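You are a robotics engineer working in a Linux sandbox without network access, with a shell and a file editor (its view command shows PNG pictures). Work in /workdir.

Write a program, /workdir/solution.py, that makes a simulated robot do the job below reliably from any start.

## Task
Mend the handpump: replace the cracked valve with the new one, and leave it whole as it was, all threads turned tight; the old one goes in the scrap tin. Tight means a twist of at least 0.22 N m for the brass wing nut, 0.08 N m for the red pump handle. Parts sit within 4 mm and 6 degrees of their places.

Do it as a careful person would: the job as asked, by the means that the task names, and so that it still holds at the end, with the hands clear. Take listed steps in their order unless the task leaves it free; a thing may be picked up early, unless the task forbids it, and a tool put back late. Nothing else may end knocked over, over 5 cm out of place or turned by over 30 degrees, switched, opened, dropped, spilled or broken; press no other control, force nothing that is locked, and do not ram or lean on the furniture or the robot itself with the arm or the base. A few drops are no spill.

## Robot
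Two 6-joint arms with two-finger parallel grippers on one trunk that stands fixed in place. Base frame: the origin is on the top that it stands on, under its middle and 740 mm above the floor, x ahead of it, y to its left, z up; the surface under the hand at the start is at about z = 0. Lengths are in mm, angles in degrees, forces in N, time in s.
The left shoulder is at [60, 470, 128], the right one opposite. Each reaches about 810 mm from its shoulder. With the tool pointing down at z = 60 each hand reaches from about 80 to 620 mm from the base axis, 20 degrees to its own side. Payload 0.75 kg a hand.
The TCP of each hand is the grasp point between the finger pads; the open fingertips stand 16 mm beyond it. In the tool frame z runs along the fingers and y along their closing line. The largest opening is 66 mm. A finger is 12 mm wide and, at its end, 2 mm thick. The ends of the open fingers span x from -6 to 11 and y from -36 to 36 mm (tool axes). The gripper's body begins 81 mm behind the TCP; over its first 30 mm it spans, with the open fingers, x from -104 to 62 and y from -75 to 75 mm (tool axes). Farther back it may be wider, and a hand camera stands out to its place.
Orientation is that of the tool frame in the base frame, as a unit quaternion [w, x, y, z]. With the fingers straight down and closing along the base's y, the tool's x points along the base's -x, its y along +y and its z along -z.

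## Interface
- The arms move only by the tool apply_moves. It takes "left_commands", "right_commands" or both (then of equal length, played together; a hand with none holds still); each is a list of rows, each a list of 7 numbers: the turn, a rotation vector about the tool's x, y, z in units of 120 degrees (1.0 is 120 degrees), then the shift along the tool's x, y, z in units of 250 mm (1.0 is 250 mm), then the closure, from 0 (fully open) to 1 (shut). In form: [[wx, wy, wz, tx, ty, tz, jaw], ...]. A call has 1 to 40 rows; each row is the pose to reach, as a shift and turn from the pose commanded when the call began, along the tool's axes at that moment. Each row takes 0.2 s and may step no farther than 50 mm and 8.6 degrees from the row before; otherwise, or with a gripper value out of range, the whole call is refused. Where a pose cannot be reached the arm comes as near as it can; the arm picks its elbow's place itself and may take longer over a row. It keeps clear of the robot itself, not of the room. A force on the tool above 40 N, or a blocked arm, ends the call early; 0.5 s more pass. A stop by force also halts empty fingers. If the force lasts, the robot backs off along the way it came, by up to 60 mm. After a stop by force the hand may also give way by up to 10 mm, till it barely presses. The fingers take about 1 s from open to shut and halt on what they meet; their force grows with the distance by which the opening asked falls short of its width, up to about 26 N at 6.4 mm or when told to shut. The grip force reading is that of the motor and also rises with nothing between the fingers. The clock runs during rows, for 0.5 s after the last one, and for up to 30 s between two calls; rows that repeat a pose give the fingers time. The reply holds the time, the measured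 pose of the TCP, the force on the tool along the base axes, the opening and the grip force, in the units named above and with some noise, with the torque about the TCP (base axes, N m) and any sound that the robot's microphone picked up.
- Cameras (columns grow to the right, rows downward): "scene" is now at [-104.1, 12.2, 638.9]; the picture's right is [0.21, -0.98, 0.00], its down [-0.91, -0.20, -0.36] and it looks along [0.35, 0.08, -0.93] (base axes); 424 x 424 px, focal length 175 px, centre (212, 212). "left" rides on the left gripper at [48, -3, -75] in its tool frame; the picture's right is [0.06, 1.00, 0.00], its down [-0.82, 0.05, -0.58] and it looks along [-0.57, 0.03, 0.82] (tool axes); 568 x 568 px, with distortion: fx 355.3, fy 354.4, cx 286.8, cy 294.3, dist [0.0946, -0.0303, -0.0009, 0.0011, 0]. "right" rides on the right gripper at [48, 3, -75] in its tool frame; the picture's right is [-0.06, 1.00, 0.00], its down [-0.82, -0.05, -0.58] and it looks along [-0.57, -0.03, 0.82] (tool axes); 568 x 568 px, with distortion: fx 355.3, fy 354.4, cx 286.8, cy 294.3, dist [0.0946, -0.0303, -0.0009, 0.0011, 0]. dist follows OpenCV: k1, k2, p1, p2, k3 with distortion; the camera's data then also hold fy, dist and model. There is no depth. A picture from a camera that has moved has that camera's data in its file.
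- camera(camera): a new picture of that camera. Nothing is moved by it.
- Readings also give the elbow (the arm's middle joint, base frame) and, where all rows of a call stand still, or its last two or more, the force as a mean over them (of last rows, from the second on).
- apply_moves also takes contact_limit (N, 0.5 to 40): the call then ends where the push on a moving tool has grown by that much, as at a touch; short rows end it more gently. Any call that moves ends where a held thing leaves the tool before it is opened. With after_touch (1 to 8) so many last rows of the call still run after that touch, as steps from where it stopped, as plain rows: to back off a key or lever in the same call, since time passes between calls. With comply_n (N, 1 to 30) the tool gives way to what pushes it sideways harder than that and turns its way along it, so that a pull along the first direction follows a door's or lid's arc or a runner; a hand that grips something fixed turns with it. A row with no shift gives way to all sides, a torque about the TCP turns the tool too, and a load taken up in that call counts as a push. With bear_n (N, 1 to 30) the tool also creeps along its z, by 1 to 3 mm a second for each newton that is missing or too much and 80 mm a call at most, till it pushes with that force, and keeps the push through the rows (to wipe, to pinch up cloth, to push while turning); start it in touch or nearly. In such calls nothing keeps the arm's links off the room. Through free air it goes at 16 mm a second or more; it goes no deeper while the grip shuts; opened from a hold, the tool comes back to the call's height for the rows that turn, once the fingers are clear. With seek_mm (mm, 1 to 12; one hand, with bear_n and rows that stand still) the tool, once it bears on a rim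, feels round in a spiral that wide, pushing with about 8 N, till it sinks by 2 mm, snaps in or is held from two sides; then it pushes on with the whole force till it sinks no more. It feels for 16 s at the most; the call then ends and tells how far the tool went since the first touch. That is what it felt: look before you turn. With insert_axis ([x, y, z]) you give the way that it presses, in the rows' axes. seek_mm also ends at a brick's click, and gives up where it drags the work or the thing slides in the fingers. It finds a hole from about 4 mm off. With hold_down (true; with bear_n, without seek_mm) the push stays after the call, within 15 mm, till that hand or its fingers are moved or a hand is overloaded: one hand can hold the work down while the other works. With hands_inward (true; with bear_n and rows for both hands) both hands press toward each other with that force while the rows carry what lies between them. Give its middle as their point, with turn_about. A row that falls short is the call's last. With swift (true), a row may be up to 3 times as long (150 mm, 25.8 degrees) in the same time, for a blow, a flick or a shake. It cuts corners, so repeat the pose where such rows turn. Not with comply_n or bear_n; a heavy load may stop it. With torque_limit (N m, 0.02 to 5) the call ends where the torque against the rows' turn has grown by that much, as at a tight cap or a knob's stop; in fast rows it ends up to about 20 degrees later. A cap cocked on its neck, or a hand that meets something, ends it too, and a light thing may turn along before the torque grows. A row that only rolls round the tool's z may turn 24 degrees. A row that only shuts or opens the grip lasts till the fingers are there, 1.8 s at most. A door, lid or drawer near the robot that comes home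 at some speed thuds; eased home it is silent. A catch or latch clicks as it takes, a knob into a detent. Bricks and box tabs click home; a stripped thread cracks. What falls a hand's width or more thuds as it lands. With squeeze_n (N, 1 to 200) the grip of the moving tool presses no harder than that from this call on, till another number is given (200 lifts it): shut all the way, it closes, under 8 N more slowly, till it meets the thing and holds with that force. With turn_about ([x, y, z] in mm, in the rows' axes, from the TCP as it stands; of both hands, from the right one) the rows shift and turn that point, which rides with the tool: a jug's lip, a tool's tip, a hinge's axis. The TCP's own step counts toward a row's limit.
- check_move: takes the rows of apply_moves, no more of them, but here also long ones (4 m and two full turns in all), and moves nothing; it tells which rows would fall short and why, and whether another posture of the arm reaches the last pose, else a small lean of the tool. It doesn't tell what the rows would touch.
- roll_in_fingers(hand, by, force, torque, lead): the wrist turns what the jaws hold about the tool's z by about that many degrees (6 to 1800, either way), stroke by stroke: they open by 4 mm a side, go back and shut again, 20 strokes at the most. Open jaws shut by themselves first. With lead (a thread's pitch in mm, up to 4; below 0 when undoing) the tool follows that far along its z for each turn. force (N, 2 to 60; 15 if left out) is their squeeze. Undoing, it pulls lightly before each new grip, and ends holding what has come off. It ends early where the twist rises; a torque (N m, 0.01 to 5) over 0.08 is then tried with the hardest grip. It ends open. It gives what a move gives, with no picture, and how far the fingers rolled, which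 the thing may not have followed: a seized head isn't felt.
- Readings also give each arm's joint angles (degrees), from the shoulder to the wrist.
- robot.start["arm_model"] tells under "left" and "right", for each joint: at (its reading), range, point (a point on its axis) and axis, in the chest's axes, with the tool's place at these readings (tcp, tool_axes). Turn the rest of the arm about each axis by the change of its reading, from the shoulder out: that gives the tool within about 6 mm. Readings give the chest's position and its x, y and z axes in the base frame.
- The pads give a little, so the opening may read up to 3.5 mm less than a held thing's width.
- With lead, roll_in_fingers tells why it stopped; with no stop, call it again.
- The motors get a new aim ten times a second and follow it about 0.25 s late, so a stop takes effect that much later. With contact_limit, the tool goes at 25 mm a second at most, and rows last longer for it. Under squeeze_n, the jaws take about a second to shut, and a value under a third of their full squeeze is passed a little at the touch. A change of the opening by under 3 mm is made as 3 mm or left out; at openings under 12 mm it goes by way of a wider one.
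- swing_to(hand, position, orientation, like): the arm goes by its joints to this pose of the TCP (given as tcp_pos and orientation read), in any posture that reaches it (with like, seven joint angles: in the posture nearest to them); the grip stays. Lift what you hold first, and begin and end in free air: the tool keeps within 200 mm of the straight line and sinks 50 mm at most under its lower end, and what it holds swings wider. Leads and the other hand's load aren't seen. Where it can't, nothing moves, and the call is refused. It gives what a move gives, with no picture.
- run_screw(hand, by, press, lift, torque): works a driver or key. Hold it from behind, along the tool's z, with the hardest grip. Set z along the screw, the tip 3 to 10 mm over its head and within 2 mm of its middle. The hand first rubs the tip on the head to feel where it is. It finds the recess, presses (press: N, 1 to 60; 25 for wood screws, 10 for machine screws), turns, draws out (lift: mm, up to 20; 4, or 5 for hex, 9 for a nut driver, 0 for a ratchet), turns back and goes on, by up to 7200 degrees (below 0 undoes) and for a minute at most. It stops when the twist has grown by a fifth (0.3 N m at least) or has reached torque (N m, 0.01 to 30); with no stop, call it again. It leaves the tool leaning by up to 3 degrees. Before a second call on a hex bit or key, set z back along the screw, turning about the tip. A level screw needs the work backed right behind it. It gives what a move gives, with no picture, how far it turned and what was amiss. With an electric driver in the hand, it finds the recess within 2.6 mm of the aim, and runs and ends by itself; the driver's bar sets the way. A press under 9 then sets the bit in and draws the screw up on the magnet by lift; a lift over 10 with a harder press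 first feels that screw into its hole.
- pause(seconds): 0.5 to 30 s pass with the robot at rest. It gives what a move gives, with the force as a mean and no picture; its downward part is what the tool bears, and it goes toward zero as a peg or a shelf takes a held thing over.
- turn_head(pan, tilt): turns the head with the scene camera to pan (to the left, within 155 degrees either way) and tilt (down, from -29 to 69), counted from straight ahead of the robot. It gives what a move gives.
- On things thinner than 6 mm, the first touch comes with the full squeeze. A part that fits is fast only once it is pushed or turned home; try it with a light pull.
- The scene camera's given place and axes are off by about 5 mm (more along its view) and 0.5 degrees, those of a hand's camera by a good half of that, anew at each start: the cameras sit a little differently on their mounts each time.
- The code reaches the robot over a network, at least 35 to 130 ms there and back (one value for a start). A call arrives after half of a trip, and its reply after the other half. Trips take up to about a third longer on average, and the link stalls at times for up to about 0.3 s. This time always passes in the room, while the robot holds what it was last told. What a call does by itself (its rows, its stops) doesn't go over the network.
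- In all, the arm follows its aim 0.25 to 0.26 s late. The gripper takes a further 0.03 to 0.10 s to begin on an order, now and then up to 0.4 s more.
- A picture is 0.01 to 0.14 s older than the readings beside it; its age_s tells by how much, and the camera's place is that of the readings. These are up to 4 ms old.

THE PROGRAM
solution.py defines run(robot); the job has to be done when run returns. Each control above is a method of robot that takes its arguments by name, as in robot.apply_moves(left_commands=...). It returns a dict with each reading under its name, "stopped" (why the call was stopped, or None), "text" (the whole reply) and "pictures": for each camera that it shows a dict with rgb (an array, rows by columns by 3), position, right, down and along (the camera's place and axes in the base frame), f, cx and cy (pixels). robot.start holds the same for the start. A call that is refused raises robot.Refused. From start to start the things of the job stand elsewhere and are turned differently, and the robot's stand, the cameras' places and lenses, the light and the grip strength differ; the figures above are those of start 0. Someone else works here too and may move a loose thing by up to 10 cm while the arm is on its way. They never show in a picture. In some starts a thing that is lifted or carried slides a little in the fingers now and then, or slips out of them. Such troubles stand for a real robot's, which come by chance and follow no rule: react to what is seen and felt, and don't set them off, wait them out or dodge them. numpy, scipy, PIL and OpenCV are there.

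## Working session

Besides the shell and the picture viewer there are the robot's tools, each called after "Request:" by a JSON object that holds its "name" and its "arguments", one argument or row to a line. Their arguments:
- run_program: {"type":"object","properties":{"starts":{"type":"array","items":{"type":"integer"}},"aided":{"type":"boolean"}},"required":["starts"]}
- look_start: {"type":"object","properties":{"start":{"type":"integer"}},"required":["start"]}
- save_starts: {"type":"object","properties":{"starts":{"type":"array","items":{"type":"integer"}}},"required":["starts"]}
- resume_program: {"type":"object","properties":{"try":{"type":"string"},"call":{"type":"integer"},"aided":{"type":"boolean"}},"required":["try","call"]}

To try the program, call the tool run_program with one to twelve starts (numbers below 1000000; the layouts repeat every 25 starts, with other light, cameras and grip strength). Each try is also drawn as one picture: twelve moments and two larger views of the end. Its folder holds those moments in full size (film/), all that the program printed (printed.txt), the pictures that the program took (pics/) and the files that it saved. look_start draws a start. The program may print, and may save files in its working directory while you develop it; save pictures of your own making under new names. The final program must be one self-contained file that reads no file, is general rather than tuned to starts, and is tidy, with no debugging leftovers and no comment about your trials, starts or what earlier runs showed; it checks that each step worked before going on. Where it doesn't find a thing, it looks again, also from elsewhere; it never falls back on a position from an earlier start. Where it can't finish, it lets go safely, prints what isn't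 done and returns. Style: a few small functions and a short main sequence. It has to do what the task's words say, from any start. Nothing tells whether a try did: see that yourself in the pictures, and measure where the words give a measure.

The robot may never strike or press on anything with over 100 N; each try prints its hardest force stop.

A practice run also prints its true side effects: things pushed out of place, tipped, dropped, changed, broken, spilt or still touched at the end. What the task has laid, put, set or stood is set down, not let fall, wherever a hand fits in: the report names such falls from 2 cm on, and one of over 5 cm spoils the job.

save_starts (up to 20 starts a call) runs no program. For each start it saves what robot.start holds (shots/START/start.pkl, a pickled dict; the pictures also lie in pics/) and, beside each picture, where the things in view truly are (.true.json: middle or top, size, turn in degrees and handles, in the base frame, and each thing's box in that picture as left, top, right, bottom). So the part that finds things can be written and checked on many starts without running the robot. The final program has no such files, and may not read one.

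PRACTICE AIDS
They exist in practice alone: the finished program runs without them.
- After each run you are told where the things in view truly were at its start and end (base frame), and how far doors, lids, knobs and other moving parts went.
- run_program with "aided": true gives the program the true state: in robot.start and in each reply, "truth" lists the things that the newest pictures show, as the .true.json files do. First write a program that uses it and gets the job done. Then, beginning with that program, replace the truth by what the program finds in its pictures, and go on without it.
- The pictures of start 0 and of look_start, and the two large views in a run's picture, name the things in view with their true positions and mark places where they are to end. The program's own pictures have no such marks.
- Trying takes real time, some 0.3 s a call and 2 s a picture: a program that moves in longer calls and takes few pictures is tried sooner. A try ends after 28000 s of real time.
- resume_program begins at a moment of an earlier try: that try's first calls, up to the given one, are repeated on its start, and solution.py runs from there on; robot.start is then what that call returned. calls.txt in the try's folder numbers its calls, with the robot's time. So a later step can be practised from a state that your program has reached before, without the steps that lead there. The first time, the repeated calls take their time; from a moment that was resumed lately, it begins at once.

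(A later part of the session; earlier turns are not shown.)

```bash
cd /workdir && ls && wc -l src/*.py x4.py && cat src/a_geometry.py src/b_shapes.py
```

```text
__pycache__
build.py
core.py
core_old.py
d0.py
dev.py
dry.py
dv.py
lg
old
parts.py
pics
pl.py
plan1.py
plan2.py
plan3.py
plan4.py
plan5.py
prog.py
runs
s1.py
s2.py
s3.py
s4.py
s5.py
s6.py
s7.py
see.py
shapefit.py
sheet.py
shots
solution.py
src
start0
t2.py
t5.py
t6.py
t7.py
t8.py
v
vis.py
world.py
x0.py
x1.py
x2.py
x4.py
  107 src/a_geometry.py
   79 src/b_shapes.py
  136 src/c_pictures.py
  191 src/d_arm.py
   29 src/e_survey.py
  183 src/f_handling.py
   65 src/g_nuts.py
   59 src/z_dev.py
   90 x4.py
  939 total
from functools import lru_cache

import cv2
import numpy as np
from scipy.spatial import ConvexHull

X, Y, Z = np.eye(3)
HOME = np.eye(4)


class Trouble(Exception):
    """A step that could not be done."""


class Slipped(Trouble):
    """What a hand held has left it."""


# ---------------------------------------------------------------- geometry (mm, degrees)

def rot(v):
    return cv2.Rodrigues(np.radians(np.asarray(v, float)))[0]


def rotvec(R):
    if np.trace(R) > 2.9999:
        return np.degrees([R[2, 1] - R[1, 2], R[0, 2] - R[2, 0], R[1, 0] - R[0, 1]]) / 2
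    return np.degrees(cv2.Rodrigues(np.ascontiguousarray(R))[0].ravel())


def pose(R=np.eye(3), p=(0, 0, 0)):
    T = np.eye(4)
    T[:3, :3], T[:3, 3] = R, p
    return T


def frame(axes, p):
    u, _, v = np.linalg.svd(np.transpose(axes))
    return pose(u @ v, p)


def upright(p, angle=0):
    return pose(rot(Z * angle), p)


def inv(T):
    return pose(T[:3, :3].T, -T[:3, :3].T @ T[:3, 3])


def apply(T, points):
    return np.asarray(points, float) @ T[:3, :3].T + T[:3, 3]


def nudge(x):
    """The pose of a rotation vector and a shift."""
    return pose(rot(x[:3]), x[3:])


def gap(A, B):
    """The nudge that takes pose A to pose B, in A's axes."""
    D = inv(A) @ B
    return np.r_[rotvec(D[:3, :3]), D[:3, 3]]


def carry(T):
    """The matrix that takes a nudge of frame T into the axes that T is given in."""
    R = T[:3, :3]
    return np.block([[R, 0 * R], [np.radians(np.cross(T[:3, 3], R.T).T), R]])


def shift(T, d):
    return pose(p=d) @ T


def turn(T, angle, centre):
    """T turned about the vertical through centre."""
    R = rot(Z * angle)
    return pose(R, centre - R @ centre) @ T


def heading(angle):
    return rot(Z * angle) @ X


def yaw(T):
    return np.degrees(np.arctan2(-T[0, 1], T[1, 1]))


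def tilt(T):
    return np.degrees(np.arccos(min(T[2, 2], 1)))


def wrap(angle, period=360):
    return (angle + period / 2) % period - period / 2


def between(A, B, mm, deg):
    g = gap(A, B)
    n = int(max(1, np.ceil(np.linalg.norm(g[3:]) / mm), np.ceil(np.linalg.norm(g[:3]) / deg)))
    return [A @ nudge(g * i / n) for i in range(1, n + 1)]


def tool(p, side, lean, pad=(0, 0, 0)):
    """Tool pose with its point pad at p, the wrist leaning toward the azimuth side."""
    return pose(rot(Z * side) @ rot(Y * lean) @ np.diag([1., -1, -1]), p) @ pose(p=np.negative(pad))


# ---------------------------------------------------------------- shapes

class Solid:
    """A convex body: its faces, and its edges with the two faces that meet at each."""

    def __init__(self, points, colour=""):
        hull = ConvexHull(points)
        self.points, self.colour = hull.points[hull.vertices], colour
        self.planes = np.unique(hull.equations.round(4), axis=0)
        i, k = np.nonzero(hull.neighbors > np.arange(len(hull.neighbors))[:, None])
        faces = hull.equations[np.c_[i, hull.neighbors[i, k]]]
        ends = hull.points[hull.simplices[i[:, None], (k[:, None] + [1, 2]) % 3]]
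        flatness = (faces[:, 0, :3] * faces[:, 1, :3]).sum(1)
        edge = flatness < .9999
        self.ends, self.faces, self.sharp = ends[edge], faces[edge], flatness[edge] < .5
        self.dots = np.vstack([np.linspace(a, b, 2 + int(np.linalg.norm(b - a) / 8)) for a, b in self.ends])

    def distance(self, points):
        return (points @ self.planes[:, :3].T + self.planes[:, 3]).max(1).min()

    def hides(self, eye, points):
        height, rate = self.planes @ np.r_[eye, 1] + .3, (points - eye) @ self.planes[:, :3].T
        meet = -height / np.where(rate == 0, 1e-9, rate)
        enter, leave = np.where(rate < 0, meet, 0).max(1), np.where(rate < 0, 1, meet).min(1)
        return np.maximum(enter, 0) < np.minimum(leave, 1)


def ring(r, z, x=0, y=0, slant=0, n=40):
    return [[x, y, z] + rot(Y * slant) @ heading(360 * i / n) * r for i in range(n)]


def drum(r, low, high, colour="", y=0):
    return Solid([p for z in (low, high) for p in ring(r, z, y=y, n=40 if r > 12 else 24)], colour)


def block(x, y, low, high, colour="", r=0.):
    """A box of half sizes x and y, its edges rounded by r."""
    ball = np.array([rot(Z * a) @ rot(-Y * b) @ X for a in (0, 30, 60, 90) for b in (0, 30, 60, 90)])
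    corner = [x - r, y - r, (high - low) / 2 - r] + r * ball
    return Solid(np.vstack([corner * [i, j, k] for i in (-1, 1) for j in (-1, 1) for k in (-1, 1)])
                 + Z * (low + high) / 2, colour)


def placed(T, shape):
    return [Solid(apply(T, solid.points), solid.colour) for solid in shape]


def box(xs, ys, zs):
    return Solid([[x, y, z] for x in xs for y in ys for z in zs])


@lru_cache
def fingers(width):
    sections = ((18, (-3.5, 10.5), (-.5, 4)), (-48, (-26, 26), (4, 27)))
    return [Solid([[x, s * (width / 2 + y), z] for z, xs, ys in sections for x in xs for y in ys]) for s in (-1, 1)]


HAND = [box((-22, 22), (-75, 75), (-105, -74)), box((35, 62), (-20, 20), (-100, -73)),
        box((-104, -40), (-35, 35), (-150, -93)), box((-35, 35), (-30, 30), (-240, -105))]

# Each part has its origin under its middle. The pump's frame has the studs along y and x away from the robot.
STUD, STUD_TOP, PLATE_TOP, PITCH = 60, 156.5, 147, 1.25
BASE = [block(43.75, 84, 0, 10.7, "green", 2.5), Solid(ring(39.7, 10.7) + ring(36.9, 40.5), "green"),
        drum(4, 10.7, STUD_TOP, y=STUD), drum(4, 10.7, STUD_TOP, y=-STUD)]
BENDS = [ring(10.6, z, x, slant=a, n=16) for x, z, a in
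         ((-27, 75.2, 90), (-47.6, 75.2, 90), (-59.2, 72.3, 47), (-70.6, 56, 34))]
BARREL = [drum(29, 0, 100, "green")] + [Solid(a + b, "green") for a, b in zip(BENDS, BENDS[1:])]
PLATE = [block(29, 75, 0, 12)]
PISTON = [drum(23, 0, 16), drum(5, 16, 150), drum(9, 150, 163, "red"), block(9, 36, 162.5, 177, "red", 4)]
WING = (8.5, 1.3), (12.3, 1.3), (19.5, 12.3), (19.6, 20.3), (17.4, 22.5), (13.3, 21.9), (8.5, 11.7)
NUT = [drum(9, 0, 12, "brass")] + [Solid([[s * r, y, z] for r, z in WING for y in (-1.7, 1.7)], "brass") for s in (-1, 1)]
VALVE = [drum(28, 0, 4, "orange"), drum(10.5, 4, 20.4, "brass")]
TIN = [Solid([p for x in (-48, 48) for y in (-48, 48) for z in (29.5, 30) for p in ring(12, z, x, y, n=16)], "steel")]
VALVE_SEAT, BARREL_SEAT, PLATE_SEAT, PISTON_SEAT = (upright(Z * z) for z in (31, 35, 135, 51))
SHELL = BASE + placed(BARREL_SEAT, BARREL[:1]) + placed(PLATE_SEAT, PLATE)
PUMP = SHELL + placed(PISTON_SEAT, PISTON[1:]) + [drum(9, PLATE_TOP, PLATE_TOP + 12, "brass", y) for y in (STUD, -STUD)]

ROBOT = [drum(52, 0, 45), drum(32, 45, 400), *placed(upright([60, 0, 0]), [drum(95, 0, 90, y=y) for y in (470, -470)])]
```

```bash
cd /workdir && cat src/c_pictures.py src/d_arm.py
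```

```text
# ---------------------------------------------------------------- pictures

# Hue, its spread, and the least and most saturation.
HUES = {"green": (135, 42, .2, 1), "red": (0, 12, .45, 1), "brass": (34, 21, .5, 1), "orange": (24, 13, .5, 1),
        "wood": (40, 18, .15, .5), "steel": (0, 181, 0, .15)}
NEAR, FAR = (20, 12, 8), (45, 30, 20, 12, 8)  # how many pixels off a fit looks for a colour's edge, step by step


def balance(rgb):
    """Channel gains that give the wooden top, which fills much of this picture, its own colour."""
    hue, purity, value = cv2.split(cv2.cvtColor(rgb.astype(np.float32), cv2.COLOR_RGB2HSV))
    wood = rgb[(hue > 15) & (hue < 75) & (purity > .1) & (purity < .45) & (value > np.median(value))]
    return np.float32([1.12, 1.01, .8] / np.median(wood / wood.mean(1, keepdims=True), 0))


class Picture:
    def __init__(self, data, place, in_front, gains):
        self.place, self.in_front = place, in_front
        self.focus, self.centre = np.array([data["f"], data["fy"]]), np.array([data["cx"], data["cy"]])
        self.dist = np.array(data["dist"], float)
        self.smooth = cv2.GaussianBlur(data["rgb"].astype(np.float32) * gains, (0, 0), .7)
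        hue, purity, value = cv2.split(cv2.cvtColor(self.smooth + 3, cv2.COLOR_RGB2HSV))
        masks = {name: (np.abs(wrap(hue - h)) < spread) & (least <= purity) & (purity <= most)
                 for name, (h, spread, least, most) in HUES.items()}
        masks["steel"] &= value > .35 * np.median(value)
        masks["wood"] |= data["rgb"].max(2) > 250
        self.masks = {name: cv2.GaussianBlur(np.float32(mask), (0, 0), 1.5) for name, mask in masks.items()}

    def pixels(self, T, points):
        """Where the points of a thing at pose T show."""
        p = apply(inv(self.place) @ T, points)
        x, y = np.moveaxis(p[..., :2] / np.maximum(p[..., 2:], 1), -1, 0)
        k1, k2, p1, p2, k3 = self.dist
        r = np.minimum(x * x + y * y, 1.8)
        g = 1 + r * (k1 + r * (k2 + r * k3))
        return np.stack([x * g + 2 * p1 * x * y + p2 * (r + 2 * x * x),
                         y * g + 2 * p2 * x * y + p1 * (r + 2 * y * y)], -1) * self.focus + self.centre

    def blobs(self, colour, height, least, most):
        """Where patches of a colour lie if they are at this height; least and most bound their area in mm²."""
        _, _, stats, middles = cv2.connectedComponentsWithStats(np.uint8(self.masks[colour] > .5))
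        K = np.array([[self.focus[0], 0, self.centre[0]], [0, self.focus[1], self.centre[1]], [0, 0, 1]])
        rays = np.c_[cv2.undistortPoints(middles[:, None], K, self.dist)[:, 0], np.ones(len(middles))] @ self.place[:3, :3].T
        depth = (height - self.place[2, 3]) / rays[:, 2]
        area = stats[:, 4] * (depth / self.focus[0]) ** 2
        return [self.place[:3, 3] + rays[i] * depth[i] for i in np.argsort(-area)
                if i and 0 < depth[i] < 800 and least < area[i] < most]

    def has(self, colour, T, points):
        return cv2.remap(self.masks[colour], np.float32([self.pixels(T, points)]), None, cv2.INTER_LINEAR)[0]

    def cover(self, T, shape):
        """How much of a shape at pose T lies on its own colours, from 0 to 1."""
        return np.mean([self.has(s.colour, T, .75 * s.points + .25 * s.points.mean(0)).mean() for s in shape if s.colour])

    def shows(self, T, points, others=()):
        """Which points lie in the picture with none of the (pose, shape) others before them."""
        at = self.pixels(T, points)
        seen = ((at > 4) & (at < len(self.smooth) - 5)).all(1)
        for place, shape in [*self.in_front, *others]:
            eye, there = apply(inv(place), self.place[:3, 3]), apply(inv(place) @ T, points)
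            for solid in shape:
                seen[seen] = ~solid.hides(eye, there[seen])
        return seen

    def outline(self, T, shape, others, step=4):
        """Points on a shape's visible edges, their outward normals in the picture and the colour inside."""
        eye, points, normals, colours = apply(inv(T), self.place[:3, 3]), [], [], []
        for solid in shape:
            front = solid.faces @ np.r_[eye, 1] > 0
            rim = front[:, 0] != front[:, 1]
            use = rim | front[:, 0] & solid.sharp
            ends, at = solid.ends[use], self.pixels(T, solid.ends[use])
            length = np.cumsum(np.r_[0, np.linalg.norm(at[:, 1] - at[:, 0], axis=1).clip(1e-3, 600)])
            i, part = np.divmod(np.interp(np.arange(step / 2, length[-1], step), length, range(len(length))), 1)
            i = i.astype(int)
            along = ends[i, 1] - ends[i, 0]
            p = ends[i, 0] + along * part[:, None]
            normal = (self.pixels(T, p + along * .01) - self.pixels(T, p))[:, ::-1] * [1, -1]
            outward = (normal * (self.pixels(T, p) - self.pixels(T, solid.points.mean(0)))).sum(1)
            points.append(p)
            normals.append(normal * (np.sign(outward) / (np.linalg.norm(normal, axis=1) + 1e-12))[:, None])
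            colours.append(np.where(rim[use][i], solid.colour, ""))
        points, normals, colours = map(np.concatenate, (points, normals, colours))
        seen = self.shows(T, points, [(T, shape), *others])
        return points[seen], normals[seen], colours[seen]

    def edges(self, at, normals, reach, colours=None):
        """How far along each normal the picture has an edge (given colours: where that colour ends)."""
        steps = np.arange(-reach - 1, reach + 1.1, .5 if colours is None else 1)
        line = at[:, None] + normals[:, None] * steps[:, None]

        def sample(image, rows):
            return sum(cv2.remap(image, np.float32(line + k * normals[:, None, ::-1] * [1, -1])[rows], None,
                                 cv2.INTER_LINEAR, borderMode=cv2.BORDER_REPLICATE) for k in (-1.5, 0, 1.5)) / 3

        if colours is None:
            profile = sample(self.smooth, slice(None))
            slope = np.linalg.norm(profile[:, 2:] - profile[:, :-2], axis=2)
        else:
            slope = np.zeros((len(at), len(steps) - 2))
            for colour in set(colours) - {""}:
                profile = sample(self.masks[colour], colours == colour)
                slope[colours == colour] = 25 * (profile[:, :-2] - profile[:, 2:]).clip(0)
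        before, middle, after, steps = slope[:, :-2], slope[:, 1:-1], slope[:, 2:], steps[2:-2]
        peak = middle * (middle >= after) * (middle > before)
        best = np.arange(len(at)), np.argmax(np.sqrt(peak) * np.exp(-.75 * (steps / reach) ** 2), 1)
        fine = (before - after)[best] / np.minimum((before + after - 2 * middle)[best], -1e-6) / 2
        return np.where(peak[best] > 4, steps[best[1]] + fine * (steps[1] - steps[0]), np.nan)

    def fit(self, T, shape, doubt, others=(), rough=()):
        """Lay a shape on its edges, starting at pose T, which may be off by doubt (a nudge or its covariance).

        Gives the pose, the share of the shape's edges that were found, and the covariance that they alone leave."""
        start, prior = T, np.linalg.inv(doubt if np.ndim(doubt) == 2 else np.diag(np.square(doubt)))
        for i, reach in enumerate([*rough, 6, 4, 3, 2, 2]):
            points, normals, colours = self.outline(T, shape, others)
            if len(points) < 10:
                return start, 0, None
            at, step = self.pixels(T, points), np.zeros(6)
            miss = np.nan_to_num(self.edges(at, normals, reach, colours if i < len(rough) else None), nan=1e3)
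            J = np.stack([((self.pixels(T @ nudge(e), points) - at) * normals).sum(1) * 1e3 for e in np.eye(6) * 1e-3], 1)
            for k in range(6):
                weight = 1 / (1 + ((miss - J @ step) / (reach / min(k + 1, 4))) ** 2) ** 2 / (2 + reach ** 2 / 4)
                firm = J.T @ (J * weight[:, None])
                step = np.linalg.solve(firm + prior, J.T @ (weight * miss) - prior @ gap(start, T))
            T = T @ nudge(step)
        return T, (np.abs(miss - J @ step) < 1).sum() / max(len(miss), 30), np.linalg.inv(firm + 1e-6 * np.eye(6))

    def spot(self, guesses, shape, doubt, others=(), rough=NEAR):
        """The best fit that starts from one of the guesses that lie best on the shape's colours."""
        best = sorted(guesses, key=lambda T: -self.cover(T, shape))[:3] if len(guesses) > 3 else guesses
        return max((self.fit(T, shape, doubt, others, r) for T in best for r in ((), rough)),
                   key=lambda found: found[1], default=(HOME, 0, None))


# ---------------------------------------------------------------- the arm

class Arm:
    """One arm, in the pump's frame. Its readings are off, so it learns their error from pictures of the pump."""

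    JOINTS = [0, 1, 3, 4, 5, 6]
    DOUBT = np.array([[.01, .3, .3, 2.3, 1.5, 2],        # joint offsets
                      [.001, .03, .08, .25, .25, .001],  # joint flex for each N m
                      [.25, .25, .25, 2.5, 2.5, 2.5],    # the camera on its mount
                      [.3, .3, 10, 30, 30, 1.5]])        # the pump on the top
    SOFT = np.array([0, -.11, -.2, -.6, -.6, 0])         # degrees that a joint gives way for each N m
    WAIST, REACH = 75.5, 592
    NOISE = carry(upright(Z * 110)) @ np.diag([.01, .01, .01, .05, .05, .05]) @ carry(upright(Z * 110)).T

    def __init__(self, robot, name):
        self.robot, self.name, self.reply = robot, name, robot.start
        model, camera = robot.start["arm_model"][name], robot.start["pictures"][name]
        chest = np.array(robot.start["chest position"])
        self.at, self.point, self.axis = (np.array(model[k], float)[self.JOINTS] for k in ("at", "point", "axis"))
        self.point += chest
        self.axis /= np.linalg.norm(self.axis, axis=1)[:, None]
        self.rest = frame(model["tool_axes"], model["tcp"] + chest)
        self.mount = inv(self.read()) @ frame([camera[k] for k in ("right", "down", "along")], camera["position"])
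        self.load, self.held = None, None
        self.pump, self.error, self.sightings, self.gains = HOME, np.zeros((4, 6)), [], None
        self.covariance = np.diag(self.DOUBT.ravel() ** 2)
        self.command, self.jaw, self.sag, self.way = self.read(), 0., np.array([0, .35, .7, .5, .1, 0]), np.zeros(6)

    def get(self, reading):
        return self.reply[f"{self.name}_{reading}"]

    def read(self):
        w, *v = self.get("orientation")
        angle = 2 * np.degrees(np.arctan2(np.linalg.norm(v), w))
        return pose(rot(np.array(v) / np.linalg.norm(v) * angle), self.get("tcp_pos"))

    def joints(self):
        return self.solve(self.read(), np.array(self.get("joint angles"))[self.JOINTS])

    def chain(self, q):
        """Each joint's axis and place, and the tool's pose, in the base frame."""
        T, axes, points = HOME, [], []
        for point, axis, angle in zip(self.point, self.axis, q - self.at):
            R = rot(axis * angle)
            T = T @ pose(R, point - R @ point)
            axes.append(T[:3, :3] @ axis)
            points.append(apply(T, point))
        return np.array(axes), np.array(points), T @ self.rest

    def solve(self, goal, q):
        for _ in range(40):
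            axes, points, T = self.chain(q)
            miss = np.r_[3 * rotvec(goal[:3, :3] @ T[:3, :3].T), goal[:3, 3] - T[:3, 3]]
            if np.abs(miss).max() < .01:
                break
            J = np.c_[3 * axes, np.radians(np.cross(axes, T[:3, 3] - points))].T
            step = np.linalg.solve(J.T @ J + 1e-3 * np.eye(6), J.T @ miss)
            q = q + step / max(1, np.abs(step).max() / 20)
        return q

    def weight(self, q):
        """Rough torque of the arm's own weight on each joint, N m."""
        axes, points, T = self.chain(q)
        masses = (.8, points[1:3].mean(0), 1), (.7, points[3], 2), (.3, points[4], 4), (.8, apply(T, [-10, 0, -110]), 5)
        return sum((np.cross(c - points, -9.81e-3 * m * Z) * axes).sum(1) * (np.arange(6) <= j) for m, c, j in masses)

    def bend(self, q):
        return self.error[0] + self.error[1] * self.weight(q)

    def origin(self):
        return self.pump @ nudge(self.error[3])

    def here(self):
        q = self.joints()
        return inv(self.origin()) @ self.chain(q + self.bend(q))[2]

    def aim(self, goal, q):
        """Joint readings at which the tool truly stands at goal."""
        true = self.solve(self.origin() @ goal, q)
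        return true - self.bend(true - self.bend(true))

    def camera(self, q):
        """The camera's pose at joint readings q, and how each error moves what it sees."""
        axes, points, T = self.chain(q + self.bend(q))
        place = inv(self.origin()) @ T @ self.mount @ nudge(self.error[2])
        twists = carry(inv(self.origin())) @ np.c_[axes, np.radians(np.cross(points, axes))].T
        return place, np.c_[twists, twists * self.weight(q), carry(place), -np.eye(6)]

    def picture(self):
        data = self.robot.camera(camera=self.name)["pictures"][self.name]
        if self.gains is None:
            self.gains = balance(data["rgb"])
        return Picture(data, self.camera(self.joints())[0], [(self.here(), fingers(self.get("grip_width")))], self.gains)

    def learn(self, picture, shape, others=()):
        """Correct the arm's error by a picture, just taken, of pump parts that are in their places."""
        J = self.camera(self.joints())[1]
        T, share, doubt = picture.spot([HOME], shape, J @ self.covariance @ J.T + 16 * self.NOISE, others, FAR)
        note("learn", self.name, share, gap(upright(Z * 110), T @ upright(Z * 110)))  # dev
        if share > .65:
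            self.correct(picture, T, HOME, doubt)
        return share > .65

    def correct(self, picture, seen, true, doubt):
        """Take in that the picture shows a thing at the pose seen which truly is at true, give or take doubt."""
        q, doubt = self.joints(), carry(true) @ doubt @ carry(true).T + self.NOISE
        self.sightings.append((q, inv(picture.place) @ seen @ inv(true), np.linalg.inv(doubt)))
        for _ in range(3):
            H = np.diag(self.DOUBT.ravel() ** -2)
            slope = H @ self.error.ravel()
            for readings, pump, trust in self.sightings:
                place, J = self.camera(readings)
                H, slope = H + J.T @ trust @ J, slope + J.T @ trust @ gap(HOME, place @ pump)
            self.error = self.error - np.linalg.solve(H, slope).reshape(4, 6)
        self.covariance = np.linalg.inv(H)
        picture.place, picture.in_front = self.camera(q)[0], [(self.here(), picture.in_front[0][1])]

    def send(self, poses, **options):
        """Command these poses, one a row; tells why the call ended early, if it did."""
        for i in range(0, len(poses), 40):
            part = poses[i:i + 40]
            rows = [[*map(float, gap(self.command, T) / np.repeat([120, 250], 3)), self.jaw] for T in part]
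            self.reply = self.robot.apply_moves(**{self.name + "_commands": rows}, **options)
            self.command = part[-1]
            why = self.reply["stopped"] or next((key for key in self.reply if "out of reach" in key), None)
            if why:
                note("STOP", why[:110])  # dev
                self.command = self.read()
                if "left the tool" in why:
                    raise Slipped(f"the {self.name} hand lost what it held")
                return why

    def follow(self, path, **options):
        """Go through the true poses of path, leading each joint by its sag and its friction."""
        q, poses = self.joints(), [self.command]
        for T in path:
            last, q = q, self.aim(T, q)
            self.way = np.where(np.abs(q - last) > .06, np.sign(q - last), self.way)
            weight = self.weight(q)
            led = q + self.sag + self.SOFT * weight + self.way * [.3, .09 * max(weight[1], 2), .45, .2, .12, .3]
            led[0] = min(led[0], self.WAIST + 1)
            poses += between(poses[-1], self.chain(led)[2], 45, 8.5)
        return self.send(poses[1:], **options)

    def move(self, *goals, mm=30, deg=7, **options):
        path = [self.here()]
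        for goal in goals:
            path += between(path[-1], goal, mm, deg)
        return self.follow(path[1:], **options)

    def settle(self, goal, within=1.3, tries=5):
        """Learn the sag here, in free air, till the tool stands at goal."""
        for i in range(tries):
            q = self.joints()
            self.sag = np.clip(self.sag + (self.aim(goal, q) - q) * (.6 if i else .9), -4, 4)
            if np.linalg.norm(gap(goal, self.here()).reshape(2, 3), axis=1).max() < within:
                break
            self.follow([goal])

    def grip(self, width, **options):
        self.jaw = float(np.clip(1 - width / 66, 0, 1))
        self.send([self.command], **options)
        return self.get("grip_width")

    def wrist(self, T):
        """Where the wrist stands from the shoulder with the tool at T."""
        return apply(self.origin() @ T, apply(inv(self.rest), self.point[4])) - self.point[1]

    def reaches(self, T):
        x, y, z = self.wrist(T)
        return 130 < np.linalg.norm([x, y, z]) < self.REACH and np.degrees(np.arctan2(abs(y), x)) < self.WAIST - .5

    def over(self, T, height):
        """T raised toward height, as far as the arm reaches."""
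        x, y, z = self.wrist(T)
        return shift(T, Z * max(min(height - T[2, 3], np.sqrt(max(self.REACH ** 2 - x * x - y * y, 0)) - z), 0))

    def travel(self, goal, height, **options):
        """Go up to height, across, and down to goal."""
        here = self.here()
        return self.move(*[self.over(T, height) for T in [here, *between(here, goal, 30, 7)]], goal, **options)

    def view(self, target, side, lean, distance):
        """The tool pose at which the camera has target in the middle of its picture."""
        return tool(target, side, lean, apply(self.mount, Z * distance))

    def look(self, *view):
        self.move(self.view(*view))
        return self.picture()
```

```bash
cd /workdir && cat src/e_survey.py src/f_handling.py
```

```text
# ---------------------------------------------------------------- getting to know the pump

# Views of the pump: side, lean, distance and the height looked at.
VIEWS = {"left": [(50, 15, 320, 130), (90, 45, 300, 80), (90, 55, 210, 80), (70, 35, 240, 130), (70, 15, 210, 130),
                  (10, 0, 260, 130), (-20, 15, 190, 130)],
         "right": [(-55, 10, 320, 130), (-85, 45, 260, 130), (-70, 55, 220, 80), (-40, 55, 260, 80),
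                   (-55, 20, 210, 130), (-25, 15, 210, 130)]}


def find_pump(arm):
    """Look over the middle of the top for the red handle on its green body."""
    for target in ([160, 60, 130], [200, 140, 130], [200, -40, 130], [300, 60, 130]):
        picture = arm.look(target, 50, 10, 380)
        guesses = [upright(p * [1, 1, 0], a) for p in picture.blobs("red", 220, 400, 4000) for a in range(-90, 90, 10)]
        T, share, doubt = picture.spot(guesses, PUMP, [3, 3, 10, 15, 15, 15], rough=FAR)
        note("find_pump", len(guesses), share, P(T))  # dev
        if share > .65:
            arm.pump = upright(T[:3, 3] * [1, 1, 0], yaw(T))
            return arm.correct(picture, T, HOME, doubt)
    raise Trouble("the pump was not found")


def calibrate(arm):
    seen = sum(arm.learn(arm.look(Z * height, *view), PUMP) for *view, height in VIEWS[arm.name])
    note("calibrated", arm.name, seen, arm.error.ravel(), P(arm.origin()))  # dev
    if seen < 4:
        raise Trouble(f"the {arm.name} hand cannot see the pump well enough")


# ---------------------------------------------------------------- finding, taking and setting down

HIGH = 262  # the height at which a hand clears the whole pump

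# High views of the top for each hand: the point looked at, side and lean.
LOOKOUTS = {"left": [((-40, 160, 0), 30, -10), ((130, -20, 0), 70, -18), ((-70, 40, 0), 60, -5), ((60, 200, 0), 70, -15),
                     ((-110, 220, 0), 0, -5), ((130, -150, 0), 110, 0)],
            "right": [((-40, -290, 0), -25, -10), ((140, -160, 0), -60, -15), ((260, -330, 0), -110, -15),
                      ((-70, -260, 0), -50, 0), ((0, -380, 0), -10, -15)]}


class Part:
    """A loose thing: its shape, its last known pose, its seat in the pump and the turn after which it looks the same."""

    def __init__(self, name, shape, period, seat=None, more=()):
        self.name, self.shape, self.period, self.seat, self.pose = name, shape, period, seat, seat
        self.bulk = Solid(np.vstack([solid.points for solid in [*shape, *more]]))


class Bench:
    """What is known to stand on the top, and pictures that show where it is bare."""

    def __init__(self, fixed, parts):
        self.fixed, self.parts, self.pictures = np.vstack([solid.dots for solid in fixed]), parts, []

    def dots(self, but):
        return np.vstack([self.fixed] + [apply(p.pose, p.bulk.dots) for p in self.parts if p is not but and p.pose is not None])

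    def bare(self, T, part):
        points = apply(T, part.bulk.dots[::7] * [1.2, 1.2, 0])
        return np.max([picture.has("wood", HOME, points) for picture in self.pictures], 0).mean()


def room(arm, T, width, dots):
    """How far the hand at T stays from the dots. A wrist near the robot counts a little in its favour."""
    if not arm.reaches(T):
        return -99
    near = apply(inv(T), dots)
    return min(22, *(solid.distance(near) for solid in HAND + fingers(width))) - arm.wrist(T)[0] / 50


def turns(part, T, step=15):
    return [T @ upright([0, 0, 0], a) for a in range(0, part.period, step)]


def see(arm, part, others=(), doubt=(1, 1, 15, 4, 4, 3)):
    """Measure a part that should be about where it was; tells whether it is there."""
    guesses = [shift(T, Z * up) for T in turns(part, part.pose, 10) for up in (0, -2, 2)]
    T, share, _ = arm.picture().spot(guesses, part.shape, doubt, others)
    note("see", part.name, share, P(T), tru(part.name, T[:3, 3]))  # dev
    if share > .5:
        part.pose = upright(T[:3, 3], yaw(part.pose) + wrap(yaw(T) - yaw(part.pose), part.period))
    return share > .5


def spot_on_top(picture, part):
    """Where a picture shows the part standing on the top, if it does."""
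    solid = max((solid for solid in part.shape if solid.colour), key=lambda solid: np.ptp(solid.points, axis=0)[:2].prod())
    area = np.sort(np.ptp(solid.points, axis=0))[1:].prod()
    best, place = .7, None
    for blob in picture.blobs(solid.colour, solid.points[:, 2].mean(), area / 5, area * 4)[:6]:
        T, share, _ = picture.spot(turns(part, upright(blob * [1, 1, 0])), part.shape, [1, 1, 15, 15, 15, 3], rough=FAR)
        note("spot", part.name, share, picture.cover(T, part.shape), picture.shows(T, part.bulk.dots).mean(), P(T), tru(part.name, T[:3, 3]))  # dev
        if share > best and picture.cover(T, part.shape) > .4 and picture.shows(T, part.bulk.dots).mean() > .7:
            best, place = share, upright(T[:3, 3] * [1, 1, 0], yaw(T))
    return place


def look_out(arm, lookout):
    arm.travel(arm.view(*lookout, 390), HIGH)
    return arm.picture()


def find(arm, part):
    """Look for a part all over this hand's side of the top, first near where it was."""
    for lookout in sorted(LOOKOUTS[arm.name], key=lambda L: np.linalg.norm(L[0] - part.pose[:3, 3])):
        T = spot_on_top(look_out(arm, lookout), part)
        if T is not None:
            part.pose = T
            return
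    raise Trouble(f"the {part.name} was not found")


def close_on(arm, part, hold, width, hover):
    """From hover go to the pose hold and grip; tells whether the part, which is this wide, is in the fingers."""
    arm.move(hover)
    arm.settle(hover, 2)
    arm.move(hold, mm=10)
    arm.settle(hold, 1.8, 3)
    before = gap(hold, arm.here())  # dev
    found = arm.grip(0)
    note("grip", part.name, width, before, S(arm))  # dev
    if abs(found - width) < 3:
        arm.load, arm.held = part, inv(arm.here()) @ part.pose
        arm.held[1, 3] = 0
    return abs(found - width) < 3


def let_go(arm, opening):
    if arm.load:
        arm.load.pose, arm.load = arm.here() @ arm.held, None
    arm.grip(opening)


def take(arm, bench, part, holds):
    """Grip a part by the best of the holds (tool pose in its frame, width), wherever it has got to."""
    for _ in range(4):
        dots = bench.dots(part)
        hold, width = max(holds, key=lambda h: room(arm, part.pose @ h[0], opening(h[1]), dots))
        note("take", part.name, room(arm, part.pose @ hold, opening(width), dots), P(part.pose @ hold))  # dev
        if room(arm, part.pose @ hold, opening(width), dots) < -8:
            raise Trouble(f"the hand cannot get at the {part.name}")
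        expected = part.pose
        arm.grip(opening(width))
        arm.travel(shift(expected @ hold, Z * 30), HIGH)
        if not see(arm, part):
            find(arm, part)
        elif np.linalg.norm(gap(expected, part.pose)) < 15:
            hold = part.pose @ hold
            if close_on(arm, part, hold, width, shift(hold, Z * 15)):
                return
            let_go(arm, opening(width))
            arm.move(shift(hold, Z * 30))
    raise Trouble(f"the {part.name} could not be gripped")


def opening(width):
    return min(max(width + 20, 52) if width < 30 else width + 14, 66)


def feel_load(arm, doubt=(4, 4, 8, 2, 2, 3), others=()):
    """Measure how the held part lies in the fingers."""
    T, share, _ = arm.picture().spot([arm.here() @ arm.held], arm.load.shape, doubt, others)
    note("in hand", arm.load.name, share, gap(arm.here() @ arm.held, T), P(T), tru(arm.load.name, T[:3, 3]))  # dev
    if share > .5:
        arm.held = inv(arm.here()) @ T
    return share > .5


def bring(arm, T, height):
    """Carry the held part to pose T, its foot at this height on the way."""
    goal = T @ inv(arm.held)
    arm.travel(goal, max(HIGH, height + goal[2, 3] - T[2, 3]), mm=20)
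    arm.settle(goal, 2)


def lower(arm, most):
    """Go straight down, by most at most, till the held part stands on something; gives the part's pose."""
    start = arm.here()
    for down in np.arange(3, most + 6, 3):
        arm.move(shift(start, -Z * down))
        note("  down", down, start[2, 3] - arm.here()[2, 3], arm.get("force"))  # dev
        if down - (start[2, 3] - arm.here()[2, 3]) > 4:
            break
    return arm.here() @ arm.held


def set_down(arm, bench, places):
    """Stand the held part on the top, at the one of the places that leaves the most room."""
    part, dots = arm.load, bench.dots(arm.load)
    width = opening(arm.get("grip_width"))

    def merit(T):
        return min(room(arm, T @ inv(arm.held), width, dots), part.bulk.distance(apply(inv(T), dots))) + 40 * bench.bare(T, part)

    place = max(places, key=merit)
    note("set_down", part.name, P(place), merit(place), bench.bare(place, part))  # dev
    bring(arm, shift(place, Z * 20), 180)
    feel_load(arm)
    arm.move(shift(place, Z * 8) @ inv(arm.held), mm=8)
    stands = lower(arm, 20)
    let_go(arm, width)
    part.pose = upright(stands[:3, 3] * [1, 1, 0], yaw(stands))
    note("stands", part.name, P(stands), tru(part.name, stands[:3, 3]))  # dev
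    arm.move(shift(arm.here(), Z * 30), mm=10)


def facing(arm, spots, sides):
    """The poses of the held part, upright at these spots, at which the wrist leans toward these sides."""
    back = -inv(arm.held)[:3, 2]
    return [upright([x, y, 0], side - np.degrees(np.arctan2(back[1], back[0]))) for x, y in spots for side in sides]
```

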